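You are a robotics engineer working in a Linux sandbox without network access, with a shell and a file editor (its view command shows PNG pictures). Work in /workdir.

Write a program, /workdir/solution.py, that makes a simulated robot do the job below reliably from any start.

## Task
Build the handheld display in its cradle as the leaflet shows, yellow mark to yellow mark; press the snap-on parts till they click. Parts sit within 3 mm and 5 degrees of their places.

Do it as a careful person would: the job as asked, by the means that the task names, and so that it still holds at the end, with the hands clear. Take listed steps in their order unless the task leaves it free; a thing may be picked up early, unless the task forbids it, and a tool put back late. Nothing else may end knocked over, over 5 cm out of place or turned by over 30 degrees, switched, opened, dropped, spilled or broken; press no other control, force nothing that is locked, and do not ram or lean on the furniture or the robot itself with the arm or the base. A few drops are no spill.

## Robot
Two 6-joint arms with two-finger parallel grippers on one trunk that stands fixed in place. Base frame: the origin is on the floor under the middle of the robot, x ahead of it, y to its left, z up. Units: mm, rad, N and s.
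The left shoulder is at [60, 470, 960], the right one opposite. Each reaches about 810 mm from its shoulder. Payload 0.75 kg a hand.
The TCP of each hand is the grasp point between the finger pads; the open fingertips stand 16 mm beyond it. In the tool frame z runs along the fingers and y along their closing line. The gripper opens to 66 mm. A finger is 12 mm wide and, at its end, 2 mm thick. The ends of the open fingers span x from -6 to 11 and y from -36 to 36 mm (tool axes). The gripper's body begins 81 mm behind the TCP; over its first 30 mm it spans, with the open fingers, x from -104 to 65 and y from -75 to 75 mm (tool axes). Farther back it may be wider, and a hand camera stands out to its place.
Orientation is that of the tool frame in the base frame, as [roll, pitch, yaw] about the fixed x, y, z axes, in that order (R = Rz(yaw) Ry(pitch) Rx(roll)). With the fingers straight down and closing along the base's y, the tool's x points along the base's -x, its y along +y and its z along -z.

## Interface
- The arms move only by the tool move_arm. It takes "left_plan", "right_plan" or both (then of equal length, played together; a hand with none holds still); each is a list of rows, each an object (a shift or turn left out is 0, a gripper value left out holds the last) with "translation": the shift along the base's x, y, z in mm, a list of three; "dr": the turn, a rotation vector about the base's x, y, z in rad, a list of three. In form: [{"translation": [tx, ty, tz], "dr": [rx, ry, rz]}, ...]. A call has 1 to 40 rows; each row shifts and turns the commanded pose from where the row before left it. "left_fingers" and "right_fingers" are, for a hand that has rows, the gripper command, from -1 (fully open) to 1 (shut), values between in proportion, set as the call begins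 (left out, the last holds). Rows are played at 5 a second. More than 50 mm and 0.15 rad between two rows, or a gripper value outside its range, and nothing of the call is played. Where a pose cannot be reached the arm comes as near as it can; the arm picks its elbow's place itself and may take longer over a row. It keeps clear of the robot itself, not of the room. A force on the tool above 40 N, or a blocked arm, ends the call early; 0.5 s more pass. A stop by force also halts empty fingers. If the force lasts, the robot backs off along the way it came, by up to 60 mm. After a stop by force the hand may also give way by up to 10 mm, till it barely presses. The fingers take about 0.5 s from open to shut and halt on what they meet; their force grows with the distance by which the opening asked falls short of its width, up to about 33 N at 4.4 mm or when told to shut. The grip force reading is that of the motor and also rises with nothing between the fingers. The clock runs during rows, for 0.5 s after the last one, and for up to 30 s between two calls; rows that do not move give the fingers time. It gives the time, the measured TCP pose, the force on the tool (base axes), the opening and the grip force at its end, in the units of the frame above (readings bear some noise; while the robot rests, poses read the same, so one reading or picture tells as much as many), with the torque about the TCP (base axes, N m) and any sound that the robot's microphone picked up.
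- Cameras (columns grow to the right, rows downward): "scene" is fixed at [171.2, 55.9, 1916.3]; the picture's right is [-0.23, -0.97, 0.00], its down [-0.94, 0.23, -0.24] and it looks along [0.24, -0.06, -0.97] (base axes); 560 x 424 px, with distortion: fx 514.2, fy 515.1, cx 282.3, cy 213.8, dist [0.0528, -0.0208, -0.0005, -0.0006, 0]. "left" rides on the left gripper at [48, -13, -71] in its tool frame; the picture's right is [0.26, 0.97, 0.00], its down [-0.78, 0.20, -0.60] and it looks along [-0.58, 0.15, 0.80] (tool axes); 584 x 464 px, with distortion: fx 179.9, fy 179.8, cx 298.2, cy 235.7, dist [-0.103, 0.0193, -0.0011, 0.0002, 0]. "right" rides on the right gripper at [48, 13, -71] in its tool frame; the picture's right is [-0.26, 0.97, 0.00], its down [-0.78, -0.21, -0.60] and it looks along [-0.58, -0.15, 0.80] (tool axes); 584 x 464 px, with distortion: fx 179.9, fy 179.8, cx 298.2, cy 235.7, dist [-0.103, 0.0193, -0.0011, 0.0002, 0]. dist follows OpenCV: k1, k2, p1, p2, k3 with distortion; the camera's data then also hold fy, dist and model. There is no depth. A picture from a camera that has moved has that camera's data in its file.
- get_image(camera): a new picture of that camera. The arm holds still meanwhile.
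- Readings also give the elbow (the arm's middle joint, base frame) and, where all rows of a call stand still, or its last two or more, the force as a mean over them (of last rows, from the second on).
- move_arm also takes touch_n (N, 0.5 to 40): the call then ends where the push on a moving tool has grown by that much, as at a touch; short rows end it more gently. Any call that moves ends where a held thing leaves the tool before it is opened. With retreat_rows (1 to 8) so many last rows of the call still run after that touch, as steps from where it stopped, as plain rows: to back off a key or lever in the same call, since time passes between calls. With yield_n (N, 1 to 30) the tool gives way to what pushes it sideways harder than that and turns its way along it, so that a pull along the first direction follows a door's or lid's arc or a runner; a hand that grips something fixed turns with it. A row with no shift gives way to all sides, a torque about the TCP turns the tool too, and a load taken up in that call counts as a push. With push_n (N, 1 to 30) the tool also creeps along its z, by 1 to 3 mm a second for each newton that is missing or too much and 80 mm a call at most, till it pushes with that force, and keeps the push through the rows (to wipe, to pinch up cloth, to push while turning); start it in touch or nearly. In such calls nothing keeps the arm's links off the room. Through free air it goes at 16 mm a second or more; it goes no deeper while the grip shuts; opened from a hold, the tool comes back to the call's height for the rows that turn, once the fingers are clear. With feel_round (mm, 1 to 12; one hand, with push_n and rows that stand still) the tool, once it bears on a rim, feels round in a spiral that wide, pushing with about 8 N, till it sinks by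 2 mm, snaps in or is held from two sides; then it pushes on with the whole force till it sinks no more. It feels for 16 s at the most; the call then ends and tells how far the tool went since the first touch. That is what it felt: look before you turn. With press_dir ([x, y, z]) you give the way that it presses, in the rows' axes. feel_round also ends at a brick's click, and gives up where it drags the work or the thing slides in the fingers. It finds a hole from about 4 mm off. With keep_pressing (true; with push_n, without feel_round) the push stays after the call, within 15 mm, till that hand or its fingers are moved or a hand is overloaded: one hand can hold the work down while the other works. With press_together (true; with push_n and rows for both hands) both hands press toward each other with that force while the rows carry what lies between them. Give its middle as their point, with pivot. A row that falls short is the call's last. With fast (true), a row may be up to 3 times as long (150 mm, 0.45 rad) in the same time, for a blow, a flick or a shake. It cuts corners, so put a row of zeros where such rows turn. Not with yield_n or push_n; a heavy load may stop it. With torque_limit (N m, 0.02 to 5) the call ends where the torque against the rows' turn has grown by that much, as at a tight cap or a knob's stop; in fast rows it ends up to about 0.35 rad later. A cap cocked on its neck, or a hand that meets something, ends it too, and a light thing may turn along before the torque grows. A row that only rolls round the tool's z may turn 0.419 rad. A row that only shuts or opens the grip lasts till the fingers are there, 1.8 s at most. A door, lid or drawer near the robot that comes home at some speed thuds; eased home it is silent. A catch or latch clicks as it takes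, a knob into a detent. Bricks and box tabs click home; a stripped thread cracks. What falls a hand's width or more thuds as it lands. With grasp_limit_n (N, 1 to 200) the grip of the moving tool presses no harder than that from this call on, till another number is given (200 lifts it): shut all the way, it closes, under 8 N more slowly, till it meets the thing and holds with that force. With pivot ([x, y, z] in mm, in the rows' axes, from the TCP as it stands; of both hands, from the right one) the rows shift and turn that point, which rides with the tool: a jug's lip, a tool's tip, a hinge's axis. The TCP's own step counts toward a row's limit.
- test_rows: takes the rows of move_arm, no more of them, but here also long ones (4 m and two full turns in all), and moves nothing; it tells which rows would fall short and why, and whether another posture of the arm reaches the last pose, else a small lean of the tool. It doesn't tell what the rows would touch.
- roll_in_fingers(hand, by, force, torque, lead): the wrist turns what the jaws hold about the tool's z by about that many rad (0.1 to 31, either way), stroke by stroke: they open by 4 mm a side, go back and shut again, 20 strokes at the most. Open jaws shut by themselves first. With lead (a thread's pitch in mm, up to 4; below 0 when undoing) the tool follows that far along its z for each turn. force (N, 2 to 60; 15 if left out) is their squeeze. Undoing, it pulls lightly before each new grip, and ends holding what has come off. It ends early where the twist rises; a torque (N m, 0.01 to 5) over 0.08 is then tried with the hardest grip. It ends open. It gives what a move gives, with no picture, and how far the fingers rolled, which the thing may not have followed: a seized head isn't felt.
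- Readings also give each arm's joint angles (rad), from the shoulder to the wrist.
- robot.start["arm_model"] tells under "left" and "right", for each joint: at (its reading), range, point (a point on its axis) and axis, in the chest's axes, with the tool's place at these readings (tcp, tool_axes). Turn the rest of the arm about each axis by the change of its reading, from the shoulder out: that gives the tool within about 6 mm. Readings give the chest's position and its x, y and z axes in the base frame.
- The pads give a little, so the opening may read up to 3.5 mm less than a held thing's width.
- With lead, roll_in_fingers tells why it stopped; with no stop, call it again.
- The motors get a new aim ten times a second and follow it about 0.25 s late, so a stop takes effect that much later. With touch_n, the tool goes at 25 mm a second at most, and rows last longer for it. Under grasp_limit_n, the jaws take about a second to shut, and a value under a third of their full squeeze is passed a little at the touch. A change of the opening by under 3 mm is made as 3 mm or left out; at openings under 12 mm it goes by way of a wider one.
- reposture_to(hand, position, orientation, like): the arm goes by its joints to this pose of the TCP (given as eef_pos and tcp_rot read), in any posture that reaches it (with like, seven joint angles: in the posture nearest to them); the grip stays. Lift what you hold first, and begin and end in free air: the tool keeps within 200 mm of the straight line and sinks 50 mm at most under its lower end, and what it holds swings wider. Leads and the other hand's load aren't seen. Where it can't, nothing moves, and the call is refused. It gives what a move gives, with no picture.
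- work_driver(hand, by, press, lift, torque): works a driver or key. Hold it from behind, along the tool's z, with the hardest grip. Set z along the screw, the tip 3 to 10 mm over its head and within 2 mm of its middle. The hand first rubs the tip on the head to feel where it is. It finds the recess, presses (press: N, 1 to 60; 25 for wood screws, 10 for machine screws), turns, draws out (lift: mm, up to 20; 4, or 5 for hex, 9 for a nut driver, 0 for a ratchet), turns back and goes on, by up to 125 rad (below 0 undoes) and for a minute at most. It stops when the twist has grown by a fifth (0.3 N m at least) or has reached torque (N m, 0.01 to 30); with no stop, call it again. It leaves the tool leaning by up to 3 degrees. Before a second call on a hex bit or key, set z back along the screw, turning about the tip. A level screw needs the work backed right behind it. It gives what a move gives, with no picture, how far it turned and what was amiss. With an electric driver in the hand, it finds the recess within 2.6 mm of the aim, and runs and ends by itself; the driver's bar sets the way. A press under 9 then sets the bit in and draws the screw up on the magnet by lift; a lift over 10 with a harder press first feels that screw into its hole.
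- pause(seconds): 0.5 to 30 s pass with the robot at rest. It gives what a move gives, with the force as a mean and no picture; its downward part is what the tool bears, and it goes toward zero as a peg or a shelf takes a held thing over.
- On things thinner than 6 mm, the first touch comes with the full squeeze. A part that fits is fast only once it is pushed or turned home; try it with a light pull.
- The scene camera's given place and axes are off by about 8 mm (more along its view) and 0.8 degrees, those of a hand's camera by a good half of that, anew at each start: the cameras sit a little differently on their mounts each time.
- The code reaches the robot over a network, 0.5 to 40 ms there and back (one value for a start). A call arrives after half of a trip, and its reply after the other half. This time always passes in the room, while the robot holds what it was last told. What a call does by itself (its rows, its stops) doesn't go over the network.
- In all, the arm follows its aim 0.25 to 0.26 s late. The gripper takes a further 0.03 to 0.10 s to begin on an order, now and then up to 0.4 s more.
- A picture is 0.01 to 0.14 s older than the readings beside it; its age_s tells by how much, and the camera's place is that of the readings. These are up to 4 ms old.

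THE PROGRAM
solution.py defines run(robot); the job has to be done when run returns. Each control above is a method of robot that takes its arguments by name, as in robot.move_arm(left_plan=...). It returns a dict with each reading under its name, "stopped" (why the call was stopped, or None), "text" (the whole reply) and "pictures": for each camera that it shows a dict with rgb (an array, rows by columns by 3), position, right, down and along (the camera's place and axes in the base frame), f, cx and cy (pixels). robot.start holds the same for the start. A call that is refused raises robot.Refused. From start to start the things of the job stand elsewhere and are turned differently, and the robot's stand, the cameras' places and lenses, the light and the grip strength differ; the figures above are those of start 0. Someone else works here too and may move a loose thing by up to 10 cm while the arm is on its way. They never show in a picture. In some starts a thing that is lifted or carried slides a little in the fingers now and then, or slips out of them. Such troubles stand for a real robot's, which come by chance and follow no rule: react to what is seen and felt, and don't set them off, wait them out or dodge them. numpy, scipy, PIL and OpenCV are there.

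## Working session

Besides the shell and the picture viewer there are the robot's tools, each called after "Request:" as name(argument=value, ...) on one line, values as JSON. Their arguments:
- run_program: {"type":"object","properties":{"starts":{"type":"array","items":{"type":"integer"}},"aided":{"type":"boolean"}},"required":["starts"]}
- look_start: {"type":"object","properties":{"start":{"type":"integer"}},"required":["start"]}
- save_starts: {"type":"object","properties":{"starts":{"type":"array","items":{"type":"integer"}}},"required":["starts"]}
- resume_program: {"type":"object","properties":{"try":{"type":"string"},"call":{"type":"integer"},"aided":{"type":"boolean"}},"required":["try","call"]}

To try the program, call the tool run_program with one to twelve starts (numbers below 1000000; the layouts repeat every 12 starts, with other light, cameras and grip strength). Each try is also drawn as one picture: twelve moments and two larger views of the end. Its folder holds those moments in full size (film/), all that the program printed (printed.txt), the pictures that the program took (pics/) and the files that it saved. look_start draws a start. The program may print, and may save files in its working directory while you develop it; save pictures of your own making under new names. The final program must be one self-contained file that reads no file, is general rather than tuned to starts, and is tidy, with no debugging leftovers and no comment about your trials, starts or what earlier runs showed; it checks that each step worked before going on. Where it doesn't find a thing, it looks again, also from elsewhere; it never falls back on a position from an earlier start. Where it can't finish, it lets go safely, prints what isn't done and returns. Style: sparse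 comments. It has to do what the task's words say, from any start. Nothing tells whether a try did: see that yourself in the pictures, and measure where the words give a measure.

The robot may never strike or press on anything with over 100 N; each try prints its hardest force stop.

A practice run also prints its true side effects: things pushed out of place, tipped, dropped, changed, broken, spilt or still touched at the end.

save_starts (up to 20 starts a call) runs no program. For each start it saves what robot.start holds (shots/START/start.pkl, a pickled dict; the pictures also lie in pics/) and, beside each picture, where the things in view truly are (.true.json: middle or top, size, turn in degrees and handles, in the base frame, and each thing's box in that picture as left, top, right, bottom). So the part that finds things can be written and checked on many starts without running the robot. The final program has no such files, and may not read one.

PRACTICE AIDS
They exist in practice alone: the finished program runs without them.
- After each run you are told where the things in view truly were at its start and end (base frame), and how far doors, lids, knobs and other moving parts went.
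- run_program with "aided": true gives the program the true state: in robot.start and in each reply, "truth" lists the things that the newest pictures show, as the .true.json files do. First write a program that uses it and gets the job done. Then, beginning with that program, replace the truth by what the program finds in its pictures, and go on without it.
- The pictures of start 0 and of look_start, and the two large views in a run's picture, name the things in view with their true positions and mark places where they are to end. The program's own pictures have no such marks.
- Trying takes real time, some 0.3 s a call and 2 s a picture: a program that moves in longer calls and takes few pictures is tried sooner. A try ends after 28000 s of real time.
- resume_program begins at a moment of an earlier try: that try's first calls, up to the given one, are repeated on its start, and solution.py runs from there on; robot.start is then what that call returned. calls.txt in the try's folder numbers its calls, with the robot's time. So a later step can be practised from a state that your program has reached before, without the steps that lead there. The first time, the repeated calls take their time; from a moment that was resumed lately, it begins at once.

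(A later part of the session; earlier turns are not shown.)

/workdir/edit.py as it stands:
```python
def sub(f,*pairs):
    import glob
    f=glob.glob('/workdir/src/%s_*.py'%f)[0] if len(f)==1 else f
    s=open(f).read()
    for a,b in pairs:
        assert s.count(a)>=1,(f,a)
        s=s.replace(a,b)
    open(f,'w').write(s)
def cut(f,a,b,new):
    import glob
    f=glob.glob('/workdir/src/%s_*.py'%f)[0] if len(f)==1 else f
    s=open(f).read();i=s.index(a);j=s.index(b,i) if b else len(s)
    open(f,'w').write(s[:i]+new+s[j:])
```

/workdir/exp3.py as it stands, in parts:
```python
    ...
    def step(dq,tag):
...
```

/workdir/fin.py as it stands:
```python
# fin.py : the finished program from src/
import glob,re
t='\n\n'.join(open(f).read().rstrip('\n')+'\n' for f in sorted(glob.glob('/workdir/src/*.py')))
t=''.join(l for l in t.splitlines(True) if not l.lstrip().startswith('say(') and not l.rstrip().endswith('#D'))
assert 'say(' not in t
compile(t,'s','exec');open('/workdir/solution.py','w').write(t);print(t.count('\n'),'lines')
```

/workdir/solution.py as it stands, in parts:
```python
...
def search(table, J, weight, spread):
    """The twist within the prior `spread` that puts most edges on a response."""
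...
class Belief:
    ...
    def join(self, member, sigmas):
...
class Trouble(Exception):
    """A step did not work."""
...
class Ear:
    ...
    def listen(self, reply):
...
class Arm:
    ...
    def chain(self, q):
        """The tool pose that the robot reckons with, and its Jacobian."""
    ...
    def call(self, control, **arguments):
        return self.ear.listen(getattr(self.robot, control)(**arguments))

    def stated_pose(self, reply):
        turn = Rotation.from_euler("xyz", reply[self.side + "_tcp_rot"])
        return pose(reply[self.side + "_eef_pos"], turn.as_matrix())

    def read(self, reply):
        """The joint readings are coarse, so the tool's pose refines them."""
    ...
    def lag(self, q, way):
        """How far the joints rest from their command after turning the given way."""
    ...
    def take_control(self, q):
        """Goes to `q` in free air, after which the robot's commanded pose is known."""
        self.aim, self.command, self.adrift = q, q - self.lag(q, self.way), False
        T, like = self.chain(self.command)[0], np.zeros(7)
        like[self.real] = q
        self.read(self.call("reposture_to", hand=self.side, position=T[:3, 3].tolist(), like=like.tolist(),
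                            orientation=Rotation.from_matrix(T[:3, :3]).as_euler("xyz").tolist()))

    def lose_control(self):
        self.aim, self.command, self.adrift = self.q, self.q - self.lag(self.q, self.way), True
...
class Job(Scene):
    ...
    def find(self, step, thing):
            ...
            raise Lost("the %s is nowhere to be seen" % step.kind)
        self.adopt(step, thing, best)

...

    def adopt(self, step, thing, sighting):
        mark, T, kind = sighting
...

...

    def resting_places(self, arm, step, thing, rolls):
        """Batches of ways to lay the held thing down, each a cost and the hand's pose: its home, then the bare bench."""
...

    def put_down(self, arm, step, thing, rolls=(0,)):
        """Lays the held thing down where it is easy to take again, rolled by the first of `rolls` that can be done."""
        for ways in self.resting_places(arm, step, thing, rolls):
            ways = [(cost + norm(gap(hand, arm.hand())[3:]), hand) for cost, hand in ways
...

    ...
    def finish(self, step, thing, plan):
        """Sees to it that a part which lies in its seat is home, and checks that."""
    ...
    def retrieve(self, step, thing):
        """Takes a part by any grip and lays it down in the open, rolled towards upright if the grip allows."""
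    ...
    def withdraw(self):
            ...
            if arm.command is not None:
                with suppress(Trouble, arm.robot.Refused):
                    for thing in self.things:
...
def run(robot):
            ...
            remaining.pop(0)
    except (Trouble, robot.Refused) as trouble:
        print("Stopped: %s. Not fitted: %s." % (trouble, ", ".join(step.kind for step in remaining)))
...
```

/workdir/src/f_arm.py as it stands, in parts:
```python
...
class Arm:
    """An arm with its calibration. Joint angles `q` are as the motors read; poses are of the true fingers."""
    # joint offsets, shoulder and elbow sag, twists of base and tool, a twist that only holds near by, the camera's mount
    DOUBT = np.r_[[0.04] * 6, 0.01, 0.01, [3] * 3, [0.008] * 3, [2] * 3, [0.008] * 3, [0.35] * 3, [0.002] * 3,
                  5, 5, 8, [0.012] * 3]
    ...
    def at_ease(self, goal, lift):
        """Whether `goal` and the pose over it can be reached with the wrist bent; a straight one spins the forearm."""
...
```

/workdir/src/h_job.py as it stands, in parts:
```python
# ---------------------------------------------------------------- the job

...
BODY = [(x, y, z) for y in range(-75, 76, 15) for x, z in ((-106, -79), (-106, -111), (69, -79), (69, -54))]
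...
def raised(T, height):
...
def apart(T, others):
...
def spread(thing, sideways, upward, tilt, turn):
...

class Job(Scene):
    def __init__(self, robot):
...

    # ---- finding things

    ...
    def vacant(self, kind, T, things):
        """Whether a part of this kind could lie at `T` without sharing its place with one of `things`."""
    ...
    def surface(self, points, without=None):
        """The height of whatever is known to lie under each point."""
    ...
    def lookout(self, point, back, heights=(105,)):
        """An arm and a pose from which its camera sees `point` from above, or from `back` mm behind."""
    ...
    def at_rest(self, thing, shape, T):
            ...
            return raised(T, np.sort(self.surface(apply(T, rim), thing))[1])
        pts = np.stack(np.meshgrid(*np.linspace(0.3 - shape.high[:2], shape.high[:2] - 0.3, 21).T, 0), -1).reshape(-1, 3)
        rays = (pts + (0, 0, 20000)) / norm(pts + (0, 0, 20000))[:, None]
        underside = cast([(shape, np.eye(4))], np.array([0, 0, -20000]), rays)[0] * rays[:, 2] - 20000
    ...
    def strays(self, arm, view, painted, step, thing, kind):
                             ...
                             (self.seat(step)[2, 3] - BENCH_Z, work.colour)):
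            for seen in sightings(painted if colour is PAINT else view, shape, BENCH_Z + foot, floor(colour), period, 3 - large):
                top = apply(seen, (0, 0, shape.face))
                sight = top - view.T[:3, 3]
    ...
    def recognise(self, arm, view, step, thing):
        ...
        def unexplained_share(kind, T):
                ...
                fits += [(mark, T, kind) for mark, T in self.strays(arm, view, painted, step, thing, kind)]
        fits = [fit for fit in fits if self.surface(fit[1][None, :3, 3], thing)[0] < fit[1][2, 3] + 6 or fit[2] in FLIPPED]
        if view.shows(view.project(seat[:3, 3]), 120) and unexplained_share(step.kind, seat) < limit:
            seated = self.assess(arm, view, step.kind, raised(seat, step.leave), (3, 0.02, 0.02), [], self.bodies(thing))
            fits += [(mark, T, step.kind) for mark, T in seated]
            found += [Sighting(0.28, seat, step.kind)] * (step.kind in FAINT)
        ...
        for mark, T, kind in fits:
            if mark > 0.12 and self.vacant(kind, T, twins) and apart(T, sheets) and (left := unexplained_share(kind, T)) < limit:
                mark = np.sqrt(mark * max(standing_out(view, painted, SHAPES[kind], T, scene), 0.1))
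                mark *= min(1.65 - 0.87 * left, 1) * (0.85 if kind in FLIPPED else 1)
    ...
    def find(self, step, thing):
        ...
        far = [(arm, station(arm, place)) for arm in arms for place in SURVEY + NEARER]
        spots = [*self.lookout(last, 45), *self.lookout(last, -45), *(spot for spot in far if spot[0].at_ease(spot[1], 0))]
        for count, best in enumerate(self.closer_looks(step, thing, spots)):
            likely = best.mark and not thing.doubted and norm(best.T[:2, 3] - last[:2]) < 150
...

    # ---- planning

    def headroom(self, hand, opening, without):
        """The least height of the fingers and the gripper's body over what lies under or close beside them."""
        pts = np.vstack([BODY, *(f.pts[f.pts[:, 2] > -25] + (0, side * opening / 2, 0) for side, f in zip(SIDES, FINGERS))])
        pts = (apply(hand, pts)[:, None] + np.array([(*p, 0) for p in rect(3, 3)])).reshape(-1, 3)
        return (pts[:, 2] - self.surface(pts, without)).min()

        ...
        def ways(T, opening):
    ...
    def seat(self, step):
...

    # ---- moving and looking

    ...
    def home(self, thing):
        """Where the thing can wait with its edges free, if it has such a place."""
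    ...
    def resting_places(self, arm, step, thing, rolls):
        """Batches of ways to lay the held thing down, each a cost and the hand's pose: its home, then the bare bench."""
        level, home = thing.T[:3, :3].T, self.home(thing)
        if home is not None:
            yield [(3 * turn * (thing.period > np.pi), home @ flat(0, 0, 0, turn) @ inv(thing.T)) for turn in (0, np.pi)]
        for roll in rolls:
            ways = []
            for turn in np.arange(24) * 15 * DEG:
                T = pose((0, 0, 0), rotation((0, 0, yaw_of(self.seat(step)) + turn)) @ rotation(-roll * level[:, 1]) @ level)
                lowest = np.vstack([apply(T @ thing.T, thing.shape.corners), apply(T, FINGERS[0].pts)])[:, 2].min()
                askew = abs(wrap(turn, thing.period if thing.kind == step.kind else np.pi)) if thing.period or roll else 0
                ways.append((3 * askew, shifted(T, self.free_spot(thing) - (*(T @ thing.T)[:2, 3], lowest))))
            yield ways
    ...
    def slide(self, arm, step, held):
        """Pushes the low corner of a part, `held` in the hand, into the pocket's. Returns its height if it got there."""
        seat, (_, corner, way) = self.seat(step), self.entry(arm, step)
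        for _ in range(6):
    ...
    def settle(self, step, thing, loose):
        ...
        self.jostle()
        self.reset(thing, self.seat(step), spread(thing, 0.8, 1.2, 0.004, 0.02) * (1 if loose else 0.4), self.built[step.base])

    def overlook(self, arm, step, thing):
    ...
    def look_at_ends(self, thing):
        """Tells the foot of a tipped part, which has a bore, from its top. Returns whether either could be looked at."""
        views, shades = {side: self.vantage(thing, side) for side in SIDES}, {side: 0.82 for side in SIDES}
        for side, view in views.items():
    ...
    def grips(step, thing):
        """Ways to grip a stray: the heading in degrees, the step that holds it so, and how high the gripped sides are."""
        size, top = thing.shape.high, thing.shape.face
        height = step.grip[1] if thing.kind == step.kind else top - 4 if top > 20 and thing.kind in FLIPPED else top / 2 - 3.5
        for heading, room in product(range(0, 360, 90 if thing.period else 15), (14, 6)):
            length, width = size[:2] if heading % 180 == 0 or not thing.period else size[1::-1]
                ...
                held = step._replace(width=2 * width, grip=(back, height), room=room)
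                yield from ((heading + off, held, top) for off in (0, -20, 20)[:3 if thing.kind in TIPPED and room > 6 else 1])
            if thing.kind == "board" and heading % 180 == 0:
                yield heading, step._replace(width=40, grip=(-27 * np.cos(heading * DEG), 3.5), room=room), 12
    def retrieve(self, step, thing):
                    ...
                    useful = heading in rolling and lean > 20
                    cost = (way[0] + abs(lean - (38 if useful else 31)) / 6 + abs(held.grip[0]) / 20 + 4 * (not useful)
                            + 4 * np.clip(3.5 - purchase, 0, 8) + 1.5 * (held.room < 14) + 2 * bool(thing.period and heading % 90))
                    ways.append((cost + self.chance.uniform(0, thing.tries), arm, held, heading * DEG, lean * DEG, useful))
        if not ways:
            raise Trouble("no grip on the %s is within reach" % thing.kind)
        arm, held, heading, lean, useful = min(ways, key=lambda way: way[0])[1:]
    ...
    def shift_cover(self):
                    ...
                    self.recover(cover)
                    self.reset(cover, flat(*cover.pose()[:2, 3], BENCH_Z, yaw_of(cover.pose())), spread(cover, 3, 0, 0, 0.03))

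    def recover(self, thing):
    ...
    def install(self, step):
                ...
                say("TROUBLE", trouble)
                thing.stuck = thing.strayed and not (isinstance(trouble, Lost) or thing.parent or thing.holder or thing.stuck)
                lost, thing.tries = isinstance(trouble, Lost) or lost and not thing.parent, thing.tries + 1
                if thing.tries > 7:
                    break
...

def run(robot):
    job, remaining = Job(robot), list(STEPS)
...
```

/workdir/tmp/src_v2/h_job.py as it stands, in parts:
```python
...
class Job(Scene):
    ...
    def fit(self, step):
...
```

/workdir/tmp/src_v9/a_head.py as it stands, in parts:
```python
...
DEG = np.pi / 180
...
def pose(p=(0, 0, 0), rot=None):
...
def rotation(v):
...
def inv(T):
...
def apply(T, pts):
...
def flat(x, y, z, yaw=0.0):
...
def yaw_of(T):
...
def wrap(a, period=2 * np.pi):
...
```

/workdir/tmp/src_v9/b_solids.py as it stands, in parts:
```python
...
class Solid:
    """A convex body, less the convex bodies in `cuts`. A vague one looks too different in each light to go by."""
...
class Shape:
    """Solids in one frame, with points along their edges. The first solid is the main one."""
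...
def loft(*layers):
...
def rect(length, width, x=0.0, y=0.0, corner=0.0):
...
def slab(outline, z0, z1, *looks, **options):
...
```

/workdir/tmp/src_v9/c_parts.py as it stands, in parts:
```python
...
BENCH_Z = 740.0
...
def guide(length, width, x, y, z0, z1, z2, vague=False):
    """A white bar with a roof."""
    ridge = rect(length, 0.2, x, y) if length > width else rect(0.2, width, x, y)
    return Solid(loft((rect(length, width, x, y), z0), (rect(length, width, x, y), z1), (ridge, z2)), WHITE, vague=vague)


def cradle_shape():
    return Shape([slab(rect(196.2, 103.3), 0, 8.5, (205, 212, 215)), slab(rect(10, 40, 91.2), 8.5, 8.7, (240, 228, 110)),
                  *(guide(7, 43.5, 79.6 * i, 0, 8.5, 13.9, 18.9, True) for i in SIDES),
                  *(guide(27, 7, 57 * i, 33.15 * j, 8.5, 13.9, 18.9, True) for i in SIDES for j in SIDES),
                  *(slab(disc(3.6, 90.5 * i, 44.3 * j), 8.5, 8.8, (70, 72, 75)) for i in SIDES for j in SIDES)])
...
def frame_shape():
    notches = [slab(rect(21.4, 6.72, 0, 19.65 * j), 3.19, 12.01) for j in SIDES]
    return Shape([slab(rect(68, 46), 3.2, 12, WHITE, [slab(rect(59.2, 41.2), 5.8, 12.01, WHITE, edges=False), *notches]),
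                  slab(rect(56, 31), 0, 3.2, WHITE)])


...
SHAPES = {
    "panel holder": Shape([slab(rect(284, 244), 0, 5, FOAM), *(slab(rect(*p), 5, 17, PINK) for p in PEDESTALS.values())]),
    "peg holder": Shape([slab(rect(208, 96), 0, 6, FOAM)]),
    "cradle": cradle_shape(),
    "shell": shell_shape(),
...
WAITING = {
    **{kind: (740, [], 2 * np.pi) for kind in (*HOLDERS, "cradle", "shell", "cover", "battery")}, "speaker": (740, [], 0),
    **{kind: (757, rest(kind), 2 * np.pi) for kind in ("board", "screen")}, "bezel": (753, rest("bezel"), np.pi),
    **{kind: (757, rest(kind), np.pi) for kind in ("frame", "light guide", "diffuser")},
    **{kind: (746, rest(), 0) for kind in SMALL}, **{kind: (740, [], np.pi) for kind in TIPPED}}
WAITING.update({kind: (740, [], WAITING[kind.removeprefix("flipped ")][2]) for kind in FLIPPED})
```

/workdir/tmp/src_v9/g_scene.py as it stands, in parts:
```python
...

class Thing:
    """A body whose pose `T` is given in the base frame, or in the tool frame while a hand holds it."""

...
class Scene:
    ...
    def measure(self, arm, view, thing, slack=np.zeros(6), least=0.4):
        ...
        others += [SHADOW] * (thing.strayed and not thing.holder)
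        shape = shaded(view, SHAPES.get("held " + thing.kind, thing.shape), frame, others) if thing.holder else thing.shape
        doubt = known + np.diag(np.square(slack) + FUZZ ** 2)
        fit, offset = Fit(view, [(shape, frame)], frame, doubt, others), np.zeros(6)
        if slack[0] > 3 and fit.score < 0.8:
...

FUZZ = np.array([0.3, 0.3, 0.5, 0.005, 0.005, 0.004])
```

```bash
cd /workdir && cp -r src tmp/src_v10 && python3 - <<'E'
from edit import *
sub('c',
('''    ridge = rect(length, 0.2, x, y) if length > width else rect(0.2, width, x, y)
    return Solid(loft((rect(length, width, x, y), z0), (rect(length, width, x, y), z1), (ridge, z2)), WHITE, vague=vague)
''','''    bar, ridge = rect(length, width, x, y), rect(length, 0.2, x, y) if length > width else rect(0.2, width, x, y)
    return Solid(loft((bar, z0), (bar, z1), (ridge, z2)), WHITE, vague=vague)
'''),
('''    return Shape([slab(rect(196.2, 103.3), 0, 8.5, (205, 212, 215)), slab(rect(10, 40, 91.2), 8.5, 8.7, (240, 228, 110)),
''','''    return Shape([slab(rect(196.2, 103.3), 0, 8.5, (205, 212, 215)),
                  slab(rect(10, 40, 91.2), 8.5, 8.7, (240, 228, 110)),
'''),
('''    return Shape([slab(rect(68, 46), 3.2, 12, WHITE, [slab(rect(59.2, 41.2), 5.8, 12.01, WHITE, edges=False), *notches]),
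                  slab(rect(56, 31), 0, 3.2, WHITE)])
''','''    pocket = slab(rect(59.2, 41.2), 5.8, 12.01, WHITE, edges=False)
    return Shape([slab(rect(68, 46), 3.2, 12, WHITE, [pocket, *notches]), slab(rect(56, 31), 0, 3.2, WHITE)])
'''),
('''    "panel holder": Shape([slab(rect(284, 244), 0, 5, FOAM), *(slab(rect(*p), 5, 17, PINK) for p in PEDESTALS.values())]),
''','''    "panel holder": Shape([slab(rect(284, 244), 0, 5, FOAM),
                           *(slab(rect(*pedestal), 5, 17, PINK) for pedestal in PEDESTALS.values())]),
'''),
('''    **{kind: (740, [], 2 * np.pi) for kind in (*HOLDERS, "cradle", "shell", "cover", "battery")}, "speaker": (740, [], 0),
    **{kind: (757, rest(kind), 2 * np.pi) for kind in ("board", "screen")}, "bezel": (753, rest("bezel"), np.pi),
    **{kind: (757, rest(kind), np.pi) for kind in ("frame", "light guide", "diffuser")},
    **{kind: (746, rest(), 0) for kind in SMALL}, **{kind: (740, [], np.pi) for kind in TIPPED}}
WAITING.update({kind: (740, [], WAITING[kind.removeprefix("flipped ")][2]) for kind in FLIPPED})
''','''    **{kind: (BENCH_Z, [], 2 * np.pi) for kind in (*HOLDERS, "cradle", "shell", "cover", "battery")},
    **{kind: (BENCH_Z + 17, rest(kind), 2 * np.pi) for kind in ("board", "screen")},
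    **{kind: (BENCH_Z + 17, rest(kind), np.pi) for kind in ("frame", "light guide", "diffuser")},
    **{kind: (BENCH_Z + 6, rest(), 0) for kind in SMALL},
    **{kind: (BENCH_Z, [], np.pi) for kind in TIPPED},
    "speaker": (BENCH_Z, [], 0),
    "bezel": (BENCH_Z + 13, rest("bezel"), np.pi)}
WAITING.update({kind: (BENCH_Z, [], WAITING[kind.removeprefix("flipped ")][2]) for kind in FLIPPED})
'''))
sub('f',('''    # joint offsets, shoulder and elbow sag, twists of base and tool, a twist that only holds near by, the camera's mount
''','''    # joint offsets, sag of shoulder and elbow, twists of base and tool, a local twist, the camera's mount
'''))
sub('g',('''        shape = shaded(view, SHAPES.get("held " + thing.kind, thing.shape), frame, others) if thing.holder else thing.shape
        doubt = known + np.diag(np.square(slack) + FUZZ ** 2)
''','''        shape, doubt = thing.shape, known + np.diag(np.square(slack) + FUZZ ** 2)
        if thing.holder:
            shape = shaded(view, SHAPES.get("held " + thing.kind, shape), frame, others)
'''),
('''

FUZZ = np.array([0.3, 0.3, 0.5, 0.005, 0.005, 0.004])
''',''),
('''class Thing:
''','''FUZZ = np.array([0.3, 0.3, 0.5, 0.005, 0.005, 0.004])


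class Thing:
'''))
sub('h',
('''        pts = np.stack(np.meshgrid(*np.linspace(0.3 - shape.high[:2], shape.high[:2] - 0.3, 21).T, 0), -1).reshape(-1, 3)
''','''        half = shape.high[:2] - 0.3
        pts = np.stack(np.meshgrid(*np.linspace(-half, half, 21).T, 0), -1).reshape(-1, 3)
'''),
('''            for seen in sightings(painted if colour is PAINT else view, shape, BENCH_Z + foot, floor(colour), period, 3 - large):
''','''            picture = painted if colour is PAINT else view
            for seen in sightings(picture, shape, BENCH_Z + foot, floor(colour), period, 3 - large):
'''),
('''        fits = [fit for fit in fits if self.surface(fit[1][None, :3, 3], thing)[0] < fit[1][2, 3] + 6 or fit[2] in FLIPPED]
''','''        fits = [(mark, T, kind) for mark, T, kind in fits
                if self.surface(T[None, :3, 3], thing)[0] < T[2, 3] + 6 or kind in FLIPPED]
'''),
('''            seated = self.assess(arm, view, step.kind, raised(seat, step.leave), (3, 0.02, 0.02), [], self.bodies(thing))
''','''            loose = raised(seat, step.leave)
            seated = self.assess(arm, view, step.kind, loose, (3, 0.02, 0.02), [], self.bodies(thing))
'''),
('''            if mark > 0.12 and self.vacant(kind, T, twins) and apart(T, sheets) and (left := unexplained_share(kind, T)) < limit:
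''','''            possible = mark > 0.12 and self.vacant(kind, T, twins) and apart(T, sheets)
            if possible and (left := unexplained_share(kind, T)) < limit:
'''),
('''        spots = [*self.lookout(last, 45), *self.lookout(last, -45), *(spot for spot in far if spot[0].at_ease(spot[1], 0))]
''','''        spots = self.lookout(last, 45) + self.lookout(last, -45) + [(arm, T) for arm, T in far if arm.at_ease(T, 0)]
'''),
('''        pts = np.vstack([BODY, *(f.pts[f.pts[:, 2] > -25] + (0, side * opening / 2, 0) for side, f in zip(SIDES, FINGERS))])
        pts = (apply(hand, pts)[:, None] + np.array([(*p, 0) for p in rect(3, 3)])).reshape(-1, 3)
''','''        tips = (f.pts[f.pts[:, 2] > -25] + (0, side * opening / 2, 0) for side, f in zip(SIDES, FINGERS))
        pts = (apply(hand, np.vstack([BODY, *tips]))[:, None] + loft((rect(3, 3), 0))).reshape(-1, 3)
'''),
('''        """Batches of ways to lay the held thing down, each a cost and the hand's pose: its home, then the bare bench."""
''','''        """Batches of ways to lay the held thing down, as costs and poses of the hand: at home, then on the bench."""
'''),
('''            yield [(3 * turn * (thing.period > np.pi), home @ flat(0, 0, 0, turn) @ inv(thing.T)) for turn in (0, np.pi)]
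''','''            yield [(3 * turn * (thing.period > np.pi), home @ flat(0, 0, 0, turn) @ inv(thing.T))
                   for turn in (0, np.pi)]
        period = thing.period if thing.kind == step.kind else np.pi
'''),
('''                T = pose((0, 0, 0), rotation((0, 0, yaw_of(self.seat(step)) + turn)) @ rotation(-roll * level[:, 1]) @ level)
''','''                T = flat(0, 0, 0, yaw_of(self.seat(step)) + turn) @ pose(rot=rotation(-roll * level[:, 1]) @ level)
'''),
('''                askew = abs(wrap(turn, thing.period if thing.kind == step.kind else np.pi)) if thing.period or roll else 0
''','''                askew = abs(wrap(turn, period)) if period else 0
'''),
('''        """Pushes the low corner of a part, `held` in the hand, into the pocket's. Returns its height if it got there."""
''','''        """Pushes the low corner of a part, `held` in the hand, into the pocket's. Returns its height once there."""
'''),
('''        self.reset(thing, self.seat(step), spread(thing, 0.8, 1.2, 0.004, 0.02) * (1 if loose else 0.4), self.built[step.base])
''','''        doubt = spread(thing, 0.8, 1.2, 0.004, 0.02) * (1 if loose else 0.4)
        self.reset(thing, self.seat(step), doubt, self.built[step.base])
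'''),
('''        """Tells the foot of a tipped part, which has a bore, from its top. Returns whether either could be looked at."""
''','''        """Tells a tipped part's foot, which has a bore, from its top. Returns whether either could be looked at."""
'''),
('''        """Ways to grip a stray: the heading in degrees, the step that holds it so, and how high the gripped sides are."""
        size, top = thing.shape.high, thing.shape.face
        height = step.grip[1] if thing.kind == step.kind else top - 4 if top > 20 and thing.kind in FLIPPED else top / 2 - 3.5
''','''        """Ways to grip a stray: the heading in degrees, the step that holds it so, and the gripped sides' height."""
        size, top, height = thing.shape.high, thing.shape.face, step.grip[1]
        if thing.kind != step.kind:
            height = top - 4 if top > 20 and thing.kind in FLIPPED else top / 2 - 3.5
'''),
('''                yield from ((heading + off, held, top) for off in (0, -20, 20)[:3 if thing.kind in TIPPED and room > 6 else 1])
''','''                for off in (0, -20, 20) if thing.kind in TIPPED and room > 6 else (0,):
                    yield heading + off, held, top
'''),
('''                    cost = (way[0] + abs(lean - (38 if useful else 31)) / 6 + abs(held.grip[0]) / 20 + 4 * (not useful)
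                            + 4 * np.clip(3.5 - purchase, 0, 8) + 1.5 * (held.room < 14) + 2 * bool(thing.period and heading % 90))
                    ways.append((cost + self.chance.uniform(0, thing.tries), arm, held, heading * DEG, lean * DEG, useful))
''','''                    cost = (way[0] + abs(lean - (38 if useful else 31)) / 6 + abs(held.grip[0]) / 20 + 4 * (not useful)
                            + 4 * np.clip(3.5 - purchase, 0, 8) + 1.5 * (held.room < 14)
                            + 2 * bool(thing.period and heading % 90) + self.chance.uniform(0, thing.tries))
                    ways.append((cost, arm, held, heading * DEG, lean * DEG, useful))
'''),
('''                    self.reset(cover, flat(*cover.pose()[:2, 3], BENCH_Z, yaw_of(cover.pose())), spread(cover, 3, 0, 0, 0.03))
''','''                    T = cover.pose()
                    self.reset(cover, flat(*T[:2, 3], BENCH_Z, yaw_of(T)), spread(cover, 3, 0, 0, 0.03))
'''),
('''                thing.stuck = thing.strayed and not (isinstance(trouble, Lost) or thing.parent or thing.holder or thing.stuck)
                lost, thing.tries = isinstance(trouble, Lost) or lost and not thing.parent, thing.tries + 1
''','''                gone = isinstance(trouble, Lost)
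                thing.stuck = thing.strayed and not (gone or thing.parent or thing.holder or thing.stuck)
                lost, thing.tries = gone or lost and not thing.parent, thing.tries + 1
'''))
E
grep -n "askew = abs(wrap(turn" -B8 -A4 src/h_job.py; grep -n '.\{121,\}' src/*.py | grep -v "say("
```

```text
524-            yield [(3 * turn * (thing.period > np.pi), home @ flat(0, 0, 0, turn) @ inv(thing.T))
525-                   for turn in (0, np.pi)]
526-        period = thing.period if thing.kind == step.kind else np.pi
527-        for roll in rolls:
528-            ways = []
529-            for turn in np.arange(24) * 15 * DEG:
530-                T = flat(0, 0, 0, yaw_of(self.seat(step)) + turn) @ pose(rot=rotation(-roll * level[:, 1]) @ level)
531-                lowest = np.vstack([apply(T @ thing.T, thing.shape.corners), apply(T, FINGERS[0].pts)])[:, 2].min()
532:                askew = abs(wrap(turn, period)) if period else 0
533-                ways.append((3 * askew, shifted(T, self.free_spot(thing) - (*(T @ thing.T)[:2, 3], lowest))))
534-            yield ways
535-
536-    def put_down(self, arm, step, thing, rolls=(0,)):
```

```bash
cd /workdir && python3 - <<'E'
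from edit import *
import re
sub('h',("askew = abs(wrap(turn, period)) if period else 0","askew = abs(wrap(turn, period)) if thing.period or roll else 0"))
s=open('src/h_job.py').read()
i=s.index('class Job(Scene):');j=s.index('def run(robot):')
head,body,tail=s[:i],s[i:j],s[j:]
body=re.sub(r'    # ---- .*\n\n','',body)
parts=re.split(r'(?m)^(?=    @staticmethod\n    def |(?<!@staticmethod\n)    def )',body)
M={}
for p in parts[1:]:
    if not p.strip(): continue
    M[re.search(r'def (\w+)',p).group(1)]=p.rstrip('\n')+'\n'
print(list(M))
groups=[('Planner','Scene','Works out where the parts go and how the hands can get at them.','planning',
  '__init__ seat entry home clearance surface free_spot backdrop headroom cramp ease plan lookout'),
 ('Mover','Planner','Takes the hands about, and measures what they see on the way.','moving and looking',
  'travel rise approach make_way park lower align inspect slack jostle'),
 ('Finder','Mover','Finds the parts at the outset, and again when one is not where it was.','finding things',
  'calibrate survey vacant assign place_holders at_rest strays recognise closer_looks find shade adopt'),
 ('Fitter','Finder','Takes a part, sets it in its seat and presses it home.','handling parts',
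  'holds check_hold take resting_places put_down slide put settle overlook touch lies_flat bring finish'),
 ('Job','Fitter','Goes through the steps, and deals with parts that have strayed.','the job',
  'vantage look_at_ends grips retrieve shift_cover recover attempt install prepare withdraw')]
out=head.replace('# ---------------------------------------------------------------- the job','# ---------------------------------------------------------------- the leaflet\'s steps')
used=[]
for name,base,doc,title,ms in groups:
    out+='# '+'-'*64+' '+title+'\n\nclass %s(%s):\n    """%s"""\n\n'%(name,base,doc)+'\n'.join(M[m] for m in ms.split())+'\n\n';used+=ms.split()
assert sorted(used)==sorted(M),set(M)^set(used)
open('src/h_job.py','w').write(out+tail)
E
python3 fin.py; sed -n '/the leaflet.s steps/,/class Mover/p' solution.py
```

```text
['__init__', 'calibrate', 'survey', 'clearance', 'vacant', 'assign', 'place_holders', 'surface', 'lookout', 'at_rest', 'strays', 'recognise', 'closer_looks', 'find', 'shade', 'adopt', 'headroom', 'cramp', 'ease', 'plan', 'seat', 'entry', 'free_spot', 'backdrop', 'travel', 'rise', 'approach', 'make_way', 'park', 'align', 'inspect', 'slack', 'jostle', 'lower', 'holds', 'check_hold', 'take', 'home', 'resting_places', 'put_down', 'slide', 'put', 'settle', 'overlook', 'touch', 'lies_flat', 'bring', 'finish', 'vantage', 'look_at_ends', 'grips', 'retrieve', 'shift_cover', 'recover', 'attempt', 'install', 'prepare', 'withdraw']
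2013 lines
# ---------------------------------------------------------------- the leaflet's steps

# base, seat: the part it is put on, and where.  grip: how far behind the part's middle and how high the fingers end.
# mouth, leave, short: heights over the seat where it may first touch, where it is let go, and what it may lack of that.
# spread: the opening on letting go.  tilt: how much lower one end and one side go in.
# press: for a snap-on part, the opening of the fingers that press it and the height of the face they press on.
# room: how much wider than the part the fingers come down.
Step = namedtuple("Step", "kind base seat width grip squeeze mouth leave short spread tilt press room",
                  defaults=(None, None, 14))
STEPS = [
    Step("shell", "cradle", (0, 0, 10), 57.7, (0, 5), 25, 10.5, 0, 2.5, 66),
    Step("speaker", "shell", (30.2, 0, 3.9), 27.7, (1, 5), 20, 3, 0, 1.8, 35, (3.5, 3.5)),
    Step("battery", "shell", (-20, 0, 3.7), 33.5, (2, 3), 20, 3, 1, 1.3, 39, press=(0, 9.8)),
    *(Step("spacer", "shell", (*post, 3.8), 12, (1, 7.5), 20, 20.2, 7, 8, 20) for post in POSTS),
    Step("board", "shell", (0, 0, 16.8), 46, (0, -2), 20, 7.2, 2.5, 1.8, 56),
    Step("frame", "board", (-20, 0, 1.6), 46, (22, 4.5), 16, 4.8, 1.4, 2, 58, press=(0, 5.8)),
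    Step("light guide", "frame", (0, 0, 5.8), 40, (1, -2.5), 7, 6.2, 0, 3, 58, (3.5, 3.5)),
    Step("diffuser", "frame", (0, 0, 8.8), 40, (5, -4.8), 5, 3.2, 0, 2, 58, (9.5, 3.2)),
    Step("screen", "frame", (0, 0, 9.8), 40, (5, -4), 6, 2.2, 0, 1.5, 58, (8.5, 3)),
    Step("bezel", "frame", (0, 0, 8), 50.4, (1, -1.5), 12, 4, 1, 2, 60, press=(41, 5)),
    Step("cover", "shell", (0, 0, 13.5), 58, (0, 8), 25, 12, 0.5, 3, 66, press=(44, 22)),
    *(Step(kind, "board", (27, y, 20), 12.8, (1, 5), 20, 4.6, 0.7, 2, 19, press=(0, 12))
      for kind, y in (("red cap", 16), ("yellow cap", 0), ("green cap", -16))),
    Step("knob", "board", (54, 0, 20), 21.5, (1, 7), 20, 8.8, 0.7, 4, 28, press=(0, 16))]

TIP = np.array([-2.3, 0, 16.5])
BODY = [(x, y, z) for y in range(-75, 76, 15) for x, z in ((-106, -79), (-106, -111), (69, -79), (69, -54))]
CARRY = 836
MARKS = ("cradle", "shell", "board", "frame", "cover")
SURE = 0.55
Sighting = namedtuple("Sighting", "mark T kind")
# In its pocket a pale sheet shows no edges; it is there if it leaves less than this share of the colours unexplained.
FAINT = {"light guide": 1.12, "diffuser": 0.88}
# places of a hand: x, y on its own side, z, heading inwards and lean in degrees
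PARK = (380, 520, 930, 90, 0)
SURVEY = [(480, 110, 885, 90, 8), (480, 240, 885, 90, 0), (590, 250, 885, 45, 25), (600, 400, 885, 45, 20),
          (480, 360, 885, 90, 0), (480, 480, 885, 90, 0)]
NEARER = [(300, 330, 900, 90, 0), (330, 60, 900, 90, 0)]
ROUND_CRADLE = [(490, 40, 850, 90, 20), (470, 60, 840, 135, 20), (450, 30, 840, 60, 30), (430, 40, 850, 20, 25),
                (500, 0, 835, 90, 28)]


def station(arm, place):
    x, y, z, heading, lean = place
    return pose((x, arm.sign * y, z), leaning(-arm.sign * heading * DEG, lean * DEG))


def raised(T, height):
    return shifted(T, (0, 0, height))


def bearing(arm, point):
    return np.arctan2(*(point[:2] - arm.points[1, :2])[::-1])


def grip_pose(step, heading, lean, skew=0):
    """The hand's pose in the frame of the part that it grips."""
    back, height = step.grip
    over = flat(0, 0, height - abs(skew) * step.width / 2, heading)
    return over @ pose((-back, 0, 0), rotation((skew, 0, 0)) @ leaning(0, lean)) @ pose(-TIP)


def apart(T, others):
    return all(norm(gap(T, U)[:2]) > 9 for U in others)


def wide(step):
    return min(step.width + step.room, 66)


def spread(thing, sideways, upward, tilt, turn):
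    return np.array([sideways, sideways, upward, tilt, tilt, turn if thing.period else 1e-4])


# ---------------------------------------------------------------- planning

class Planner(Scene):
    """Works out where the parts go and how the hands can get at them."""

    def __init__(self, robot):
        super().__init__(robot)
        self.built, self.spare_place, self.chance = {}, None, np.random.default_rng(0)

    def seat(self, step):
        return self.built[step.base].T @ pose(step.seat)

    def entry(self, arm, step):
        """The pose in which the part is set down, its lowest point, and the way in which it then slides.

        Some parts have too little room to go in flat. They go in with the far corner low and slide away from the
        shoulder, as the arm does anyhow when it bears down, till that corner meets the pocket's.
        """
        seat, size = raised(self.seat(step), step.leave), SHAPES[step.kind].high
        way = np.array([np.cos(bearing(arm, seat[:3, 3])), np.sin(bearing(arm, seat[:3, 3])), 0])
        if not step.tilt:
            return seat, np.zeros(3), way
        x, y = np.sign(way @ seat[:3, :2]) if WAITING[step.kind][2] else way @ seat[:3, :2]
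        turn = rotation(np.array([-y * step.tilt[1] / size[1], x * step.tilt[0] / size[0], 0]) / 2)
        corner = size * (x, y, 0)
        return seat @ pose(corner - (1.8 * x, 1.8 * y, 0), turn) @ pose(-corner), corner, way

    def home(self, thing):
        """Where the thing can wait with its edges free, if it has such a place."""
        for holder in self.things:
            if holder.kind == "panel holder" and thing.kind in PEDESTALS:
                return holder.T @ flat(*HOLDERS[holder.kind][thing.kind], WAITING[thing.kind][0] - BENCH_Z)
        return self.spare_place if thing.kind == "cover" and "shell" in self.built else None

    @staticmethod
    def clearance(point, things):
        return min((norm(np.maximum(np.abs(apply(inv(t.T), point)[:2]) - t.shape.high[:2], 0)) for t in things),
                   default=np.inf)

    def surface(self, points, without=None):
        """The height of whatever is known to lie under each point."""
        eye = np.r_[np.mean(points, 0)[:2], 20000]
        rays = (points - eye) / norm(points - eye)[:, None]
        return eye[2] + cast(self.bodies(without), eye, rays)[0] * rays[:, 2]

    def free_spot(self, thing):
        """A place on the bench before the cradle, as far as may be from other things."""
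        spots = [apply(self.built["cradle"].T, (x, -120, 0)) for x in (0, -30, 30, -70)]
        others = [t for t in self.things if t is not thing]
        return max(spots, key=lambda spot: min(self.clearance(spot, others), 40))

    def backdrop(self, thing):
        """A place with a plain, dark ground, against which a slide in the fingers shows for sure.

        The diffuser is too thin to be picked off the bench, so it keeps to the straight way.
        """
        if thing.kind == "diffuser" and self.home(thing) is not None:
            way = (self.home(thing) - self.built["cradle"].T)[:3, 3]
            return self.built["cradle"].T[:3, 3] + way * 175 / norm(way)
        return self.free_spot(thing)

    def headroom(self, hand, opening, without):
        """The least height of the fingers and the gripper's body over what lies under or close beside them."""
        tips = (f.pts[f.pts[:, 2] > -25] + (0, side * opening / 2, 0) for side, f in zip(SIDES, FINGERS))
        pts = (apply(hand, np.vstack([BODY, *tips]))[:, None] + loft((rect(3, 3), 0))).reshape(-1, 3)
        return (pts[:, 2] - self.surface(pts, without)).min()

    def cramp(self, hand, opening, thing):
        """A cost for the hand's nearness to other things; fingertips may brush the bench."""
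        hand = raised(hand, max(0, BENCH_Z + 3 - apply(hand, TIP)[2]))
        return 2 * np.clip(3 - self.headroom(hand, opening, thing), 0, 6)

    def ease(self, arm, hand, opening, thing):
        """What it costs to work with the hand at this pose, and the roll of the wrist; None if it is out of reach."""
        inwards = -arm.sign * wrap(np.arctan2(hand[0, 1], -hand[1, 1]) - bearing(arm, hand[:3, 3])) / DEG
        q = arm.solve(hand, 5) if -100 < inwards < 120 else None
        over = None if q is None else arm.solve(raised(hand, 60), 5)
        if over is not None:
            awkward = 0.7 * (inwards < 8) + 2 * (arm.sign * hand[1, 3] < -60) + 25 * max(0.3 - min(q[4], over[4]), 0)
            awkward += 10 * max(abs(q[5]) - 2.8, 0)
            return abs(inwards - 30) / 40 + awkward + self.cramp(hand, opening, thing), q[5]

    def plan(self, step, thing):
        """The arm, the lean, the skew, and the headings in the part's frame for taking it and for setting it down."""
        def ways(T, opening):
            tried = {heading: self.ease(arm, T @ grip_pose(step, heading, lean, skew), opening, thing)
                     for heading in np.arange(0, 360, 180 if thing.period else 15) * DEG}
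            return {heading: way for heading, way in tried.items() if way}

        options = []
        # At a lean of 30 degrees the camera looks straight down on the fingertips. A skew reaches a little farther.
        slants = [(abs(lean - 31) / 4 + abs(skew), lean * DEG, skew * DEG)
                  for lean in range(9, 43, 3) for skew in (0, -3, 3, -6, 6, -9, 9)[:7 if thing.period else 1]]
        for (cost, lean, skew), arm in product(sorted(slants), self.arms):
            if any(option[0] < cost + 1 for option in options) or arm.sign * thing.T[1, 3] < -150:
                continue
            takes = ways(thing.T, wide(step))
            puts = ways(self.entry(arm, step)[0], step.spread) if takes else {}
            options += [(takes[a][0] + puts[b][0] + cost + 0.3 * abs(takes[a][1] - puts[b][1]), arm, lean, skew, a, b)
                        for a, b in product(takes, puts) if a == b or thing.period <= np.pi]
        return min(options, key=lambda option: option[0])[1:] if options else None

    def lookout(self, point, back, heights=(105,)):
        """An arm and a pose from which its camera sees `point` from above, or from `back` mm behind."""
        for height, arm, lean in product(heights, sorted(self.arms, key=lambda arm: -arm.sign * point[1]), (30, 15, 0)):
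            heading = bearing(arm, point) - arm.sign * 25 * DEG
            T = flat(*point[:2], point[2] + height, heading) @ pose((-back, 0, 0), leaning(0, lean * DEG))
            if arm.at_ease(T, 40) and self.headroom(T, 66, None) > 12:
                return [(arm, T)]
        return []


# ---------------------------------------------------------------- moving and looking

class Mover(Planner):
```

```bash
cd /workdir && python3 - <<'E'
from edit import *
sub('f',('''        return self.ear.listen(getattr(self.robot, control)(**arguments))
''','''        try:
            return self.ear.listen(getattr(self.robot, control)(**arguments))
        except self.robot.Refused as refusal:
            raise Trouble("%s was refused (%s)" % (control, refusal)) from refusal
'''),
('''        self.aim, self.command, self.adrift = q, q - self.lag(q, self.way), False
        T, like = self.chain(self.command)[0], np.zeros(7)
        like[self.real] = q
''','''        command, like = q - self.lag(q, self.way), np.zeros(7)
        T, like[self.real] = self.chain(command)[0], q
'''),
('''                            orientation=Rotation.from_matrix(T[:3, :3]).as_euler("xyz").tolist()))
''','''                            orientation=Rotation.from_matrix(T[:3, :3]).as_euler("xyz").tolist()))
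        self.aim, self.command, self.adrift = q, command, False
'''))
sub('h',('suppress(Trouble, arm.robot.Refused)','suppress(Trouble)'),
('except (Trouble, robot.Refused) as trouble:','except (Trouble, ValueError) as trouble:'))
E
python3 fin.py; sed -n '/^class Job/,$p' solution.py
```

```text
2016 lines
class Job(Fitter):
    """Goes through the steps, and deals with parts that have strayed."""

    def vantage(self, thing, side):
        """An arm and a pose from which its camera has a clear view of one end of a tipped part."""
        middle, ways = apply(thing.T, (0, 0, thing.shape.face / 2)), []
        for far, arm, turn, lean in product((1, 1.3), self.arms, (-20, 25, 70), (10, 25, 38)):
            eye = apply(thing.T, far * np.array([side * 120, 0, 130]))
            goal = pose(eye, leaning(bearing(arm, eye) - arm.sign * turn * DEG, lean * DEG)) @ pose(-arm.mount[:3, 3])
            x, y, z = apply(inv(goal @ arm.mount), middle) / norm(middle - eye)
            fingers = [(shape, goal @ pose((0, 33 * way, 0))) for way, shape in zip(SIDES, FINGERS)]
            rays = apply(thing.T, 2 * thing.shape.corners) - eye
            if (z > 0.6 and y < 0.45 and (cast(fingers, eye, rays / norm(rays)[:, None])[2] < 0).all()
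                    and arm.sign * eye[1] > -150 and arm.at_ease(goal, 20) and self.headroom(goal, 66, thing) > 12):
                ways.append((far - z + (arm.sign * eye[1] < -60), arm, goal))
        return min(ways, key=lambda way: way[0])[1:] if ways else None

    def look_at_ends(self, thing):
        """Tells a tipped part's foot, which has a bore, from its top. Returns whether either could be looked at."""
        views, shades = {side: self.vantage(thing, side) for side in SIDES}, {side: 0.82 for side in SIDES}
        for side, view in views.items():
            if view:
                self.approach(*view)
                end = pose((side * thing.shape.high[0], 0, thing.shape.face / 2), rotation((0, np.pi / 2, 0)))
                shades[side] = self.shade(view[0], thing, end)
        if shades[1] < shades[-1]:
            self.reset(thing, thing.T @ flat(0, 0, 0, np.pi), spread(thing, 1, 1, 0.01, 0.05))
        return any(views.values())

    @staticmethod
    def grips(step, thing):
        """Ways to grip a stray: the heading in degrees, the step that holds it so, and the gripped sides' height."""
        size, top, height = thing.shape.high, thing.shape.face, step.grip[1]
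        if thing.kind != step.kind:
            height = top - 4 if top > 20 and thing.kind in FLIPPED else top / 2 - 3.5
        for heading, room in product(range(0, 360, 90 if thing.period else 15), (14, 6)):
            length, width = size[:2] if heading % 180 == 0 or not thing.period else size[1::-1]
            for back in (3, 0.45 * length, -0.45 * length)[:3 if length > 20 else 1] if width < 30 else ():
                held = step._replace(width=2 * width, grip=(back, height), room=room)
                for off in (0, -20, 20) if thing.kind in TIPPED and room > 6 else (0,):
                    yield heading + off, held, top
            if thing.kind == "board" and heading % 180 == 0:
                yield heading, step._replace(width=40, grip=(-27 * np.cos(heading * DEG), 3.5), room=room), 12

    def retrieve(self, step, thing):
        """Takes a part by any grip and lays it down in the open, rolled towards upright if the grip allows."""
        if thing.kind in (*FLIPPED, "tipped spacer", "tipped speaker"):
            rolling = (0, 180) if thing.period else range(0, 360, 15)
        else:
            rolling = (180,) if thing.kind in TIPPED and self.look_at_ends(thing) else ()
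        ways = []
        for (heading, held, top), lean in product(self.grips(step, thing), (12, 24, 32, 38)):
            hand = thing.T @ grip_pose(held, heading * DEG, lean * DEG)
            for arm in self.arms:
                if way := self.ease(arm, hand, wide(held), thing):
                    purchase = top - held.grip[1] + min(self.headroom(hand, wide(held), thing), 0)
                    useful = heading in rolling and lean > 20
                    cost = (way[0] + abs(lean - (38 if useful else 31)) / 6 + abs(held.grip[0]) / 20 + 4 * (not useful)
                            + 4 * np.clip(3.5 - purchase, 0, 8) + 1.5 * (held.room < 14)
                            + 2 * bool(thing.period and heading % 90) + self.chance.uniform(0, thing.tries))
                    ways.append((cost, arm, held, heading * DEG, lean * DEG, useful))
        if not ways:
            raise Trouble("no grip on the %s is within reach" % thing.kind)
        arm, held, heading, lean, useful = min(ways, key=lambda way: way[0])[1:]
        if not thing.period:
            thing.T, heading = thing.T @ flat(0, 0, 0, heading), 0
        self.take(arm, held, thing, heading, lean)
        most = 124 if thing.kind in FLIPPED else 88
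        self.put_down(arm, held._replace(room=14), thing, np.r_[most:55:-4, 0] * DEG if useful else (0,))

    def shift_cover(self):
        """A spacer can fall in through the waiting cover's window."""
        for cover in self.things:
            if cover.kind == "cover" and not cover.strayed:
                cover.strayed = True
                try:
                    self.retrieve(next(step for step in STEPS if step.kind == "cover"), cover)
                except Trouble:
                    self.recover(cover)
                    T = cover.pose()
                    self.reset(cover, flat(*T[:2, 3], BENCH_Z, yaw_of(T)), spread(cover, 3, 0, 0, 0.03))

    def recover(self, thing):
        """Lays down what is still held and draws the hands back."""
        arm = thing.holder
        if arm and self.holds(arm, thing.held_as) and not self.ear.clicked:
            self.put_down(arm, thing.held_as, thing)
        for arm in self.arms:
            if arm.opening > 2 and arm.reply[arm.side + "_grip_force"] > 2:
                arm.set_opening(arm.opening + 10, rows=5)
            self.rise(arm)

    def attempt(self, step, thing, lost):
        """One go at fitting a part. Returns False if the part could only be laid ready."""
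        if step.press and self.ear.clicked:
            self.settle(step, thing, False)
            return True
        if lost:
            self.find(step, thing)
        plan = self.plan(step, thing) if thing.kind == step.kind and not thing.stuck else None
        if plan:
            arm, lean, skew, heading, _ = plan
            off = untwist(inv(self.seat(step)) @ thing.T)
            askew = abs(wrap(off[5], thing.period)) * thing.shape.high[0] if thing.period else 0
            sunk = min(step.grip[1], 0) - 1 if self.home(thing) is None else -1
            if lost and norm(off[:2]) + askew < (7 if step.tilt else 2) and abs(off[2]) < (8 if step.tilt else 4):
                self.make_way(arm)
                self.travel(arm, raised(self.seat(step) @ grip_pose(step, plan[4], lean), 60))
            elif not lost or self.headroom(thing.T @ grip_pose(step, heading, lean, skew), wide(step), thing) > sunk:
                self.bring(step, thing, plan)
            else:
                plan = None
        self.finish(step, thing, plan) if plan else self.retrieve(step, thing)
        return bool(plan)

    def install(self, step):
        thing = next((t for t in self.things if t.kind == step.kind and not t.parent), None)
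        lost, self.ear.clicked = thing is None, False
        if lost:
            thing = self.add(step.kind, flat(*self.seat(step)[:2, 3], 0))
            thing.doubted.append(thing.T)
        for _ in range(12):
            try:
                if self.attempt(step, thing, lost):
                    self.built[step.kind] = thing
                    return
                lost = True
            except Trouble as trouble:
                gone = isinstance(trouble, Lost)
                thing.stuck = thing.strayed and not (gone or thing.parent or thing.holder or thing.stuck)
                lost, thing.tries = gone or lost and not thing.parent, thing.tries + 1
                if thing.tries > 7:
                    break
                try:
                    self.recover(thing)
                    if lost and thing.tries > 2 and step.kind == "spacer":
                        self.shift_cover()
                except Trouble:
                    lost = True
        raise Trouble("the %s could not be fitted" % step.kind)

    def prepare(self):
        found = []
        for arm in self.arms:
            arm.take_control(arm.solve(station(arm, PARK)))
        for arm in self.arms:
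            self.fit_fingers(arm, arm.look())
            self.calibrate(arm)
            found += self.survey(arm)
            arm.move(station(arm, PARK))
        self.assign(found)
        self.place_holders()

    def withdraw(self):
        """Lays down what is still held and takes both hands clear of the work."""
        for arm in self.arms:
            if arm.command is not None:
                with suppress(Trouble):
                    for thing in self.things:
                        if thing.holder is arm:
                            self.recover(thing)
                with suppress(Trouble):
                    self.park(arm)


def run(robot):
    job, remaining = Job(robot), list(STEPS)
    try:
        job.prepare()
        while remaining:
            job.install(remaining[0])
            remaining.pop(0)
    except (Trouble, ValueError) as trouble:
        print("Stopped: %s. Not fitted: %s." % (trouble, ", ".join(step.kind for step in remaining)))
    job.withdraw()
```

```bash
cd /workdir && python3 - <<'E'
from edit import *
sub('h',('''        self.finish(step, thing, plan) if plan else self.retrieve(step, thing)
        return bool(plan)
''','''        if plan:
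            self.finish(step, thing, plan)
        else:
            self.retrieve(step, thing)
        return bool(plan)
'''))
E
python3 fin.py; python3 - <<'E'
import ast,builtins
src=open('/workdir/solution.py').read();t=ast.parse(src)
names={n.id for n in ast.walk(t) if isinstance(n,ast.Name) and isinstance(n.ctx,ast.Load)}|{n.attr for n in ast.walk(t) if isinstance(n,ast.Attribute) and isinstance(n.ctx,ast.Load)}
defs={n.name for n in ast.walk(t) if isinstance(n,(ast.FunctionDef,ast.ClassDef))}|{n.id for n in ast.walk(t) if isinstance(n,ast.Name) and isinstance(n.ctx,ast.Store)}|{n.attr for n in ast.walk(t) if isinstance(n,ast.Attribute) and isinstance(n.ctx,ast.Store)}|{a.asname or a.name for n in ast.walk(t) if isinstance(n,(ast.Import,ast.ImportFrom)) for a in n.names}
print('unused',defs-names)
for f in ast.walk(t):
    if isinstance(f,ast.FunctionDef):
        st={n.id for n in ast.walk(f) if isinstance(n,ast.Name) and isinstance(n.ctx,ast.Store)}|{a.arg for a in f.args.args}
        ld={n.id for n in ast.walk(f) if isinstance(n,ast.Name) and isinstance(n.ctx,ast.Load)}
        if st-ld-{'_','self'}: print(f.name,st-ld)
E
python3 -B -c "import solution"; cp solution.py tmp/final_a.py
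```

```text
2019 lines
unused {'_', 'run'}
adopt {'step'}
resting_places {'arm'}
vantage {'x'}
```

```bash
cd /workdir && python3 - <<'E'
from edit import *
sub('h',('def adopt(self, step, thing, sighting)','def adopt(self, thing, sighting)'),('self.adopt(step, thing, best)','self.adopt(thing, best)'),
('def resting_places(self, arm, step, thing, rolls)','def resting_places(self, step, thing, rolls)'),('self.resting_places(arm, step, thing, rolls)','self.resting_places(step, thing, rolls)'),
('x, y, z = apply(inv(goal @ arm.mount), middle)','_, y, z = apply(inv(goal @ arm.mount), middle)'))
E
python3 fin.py; python3 -B -c "import solution"; cp solution.py tmp/final_a.py; grep -n "adopt(\|resting_places(" solution.py
```

```text
2019 lines
1612:        self.adopt(thing, best)
1621:    def adopt(self, thing, sighting):
1685:    def resting_places(self, step, thing, rolls):
1703:        for ways in self.resting_places(step, thing, rolls):
```

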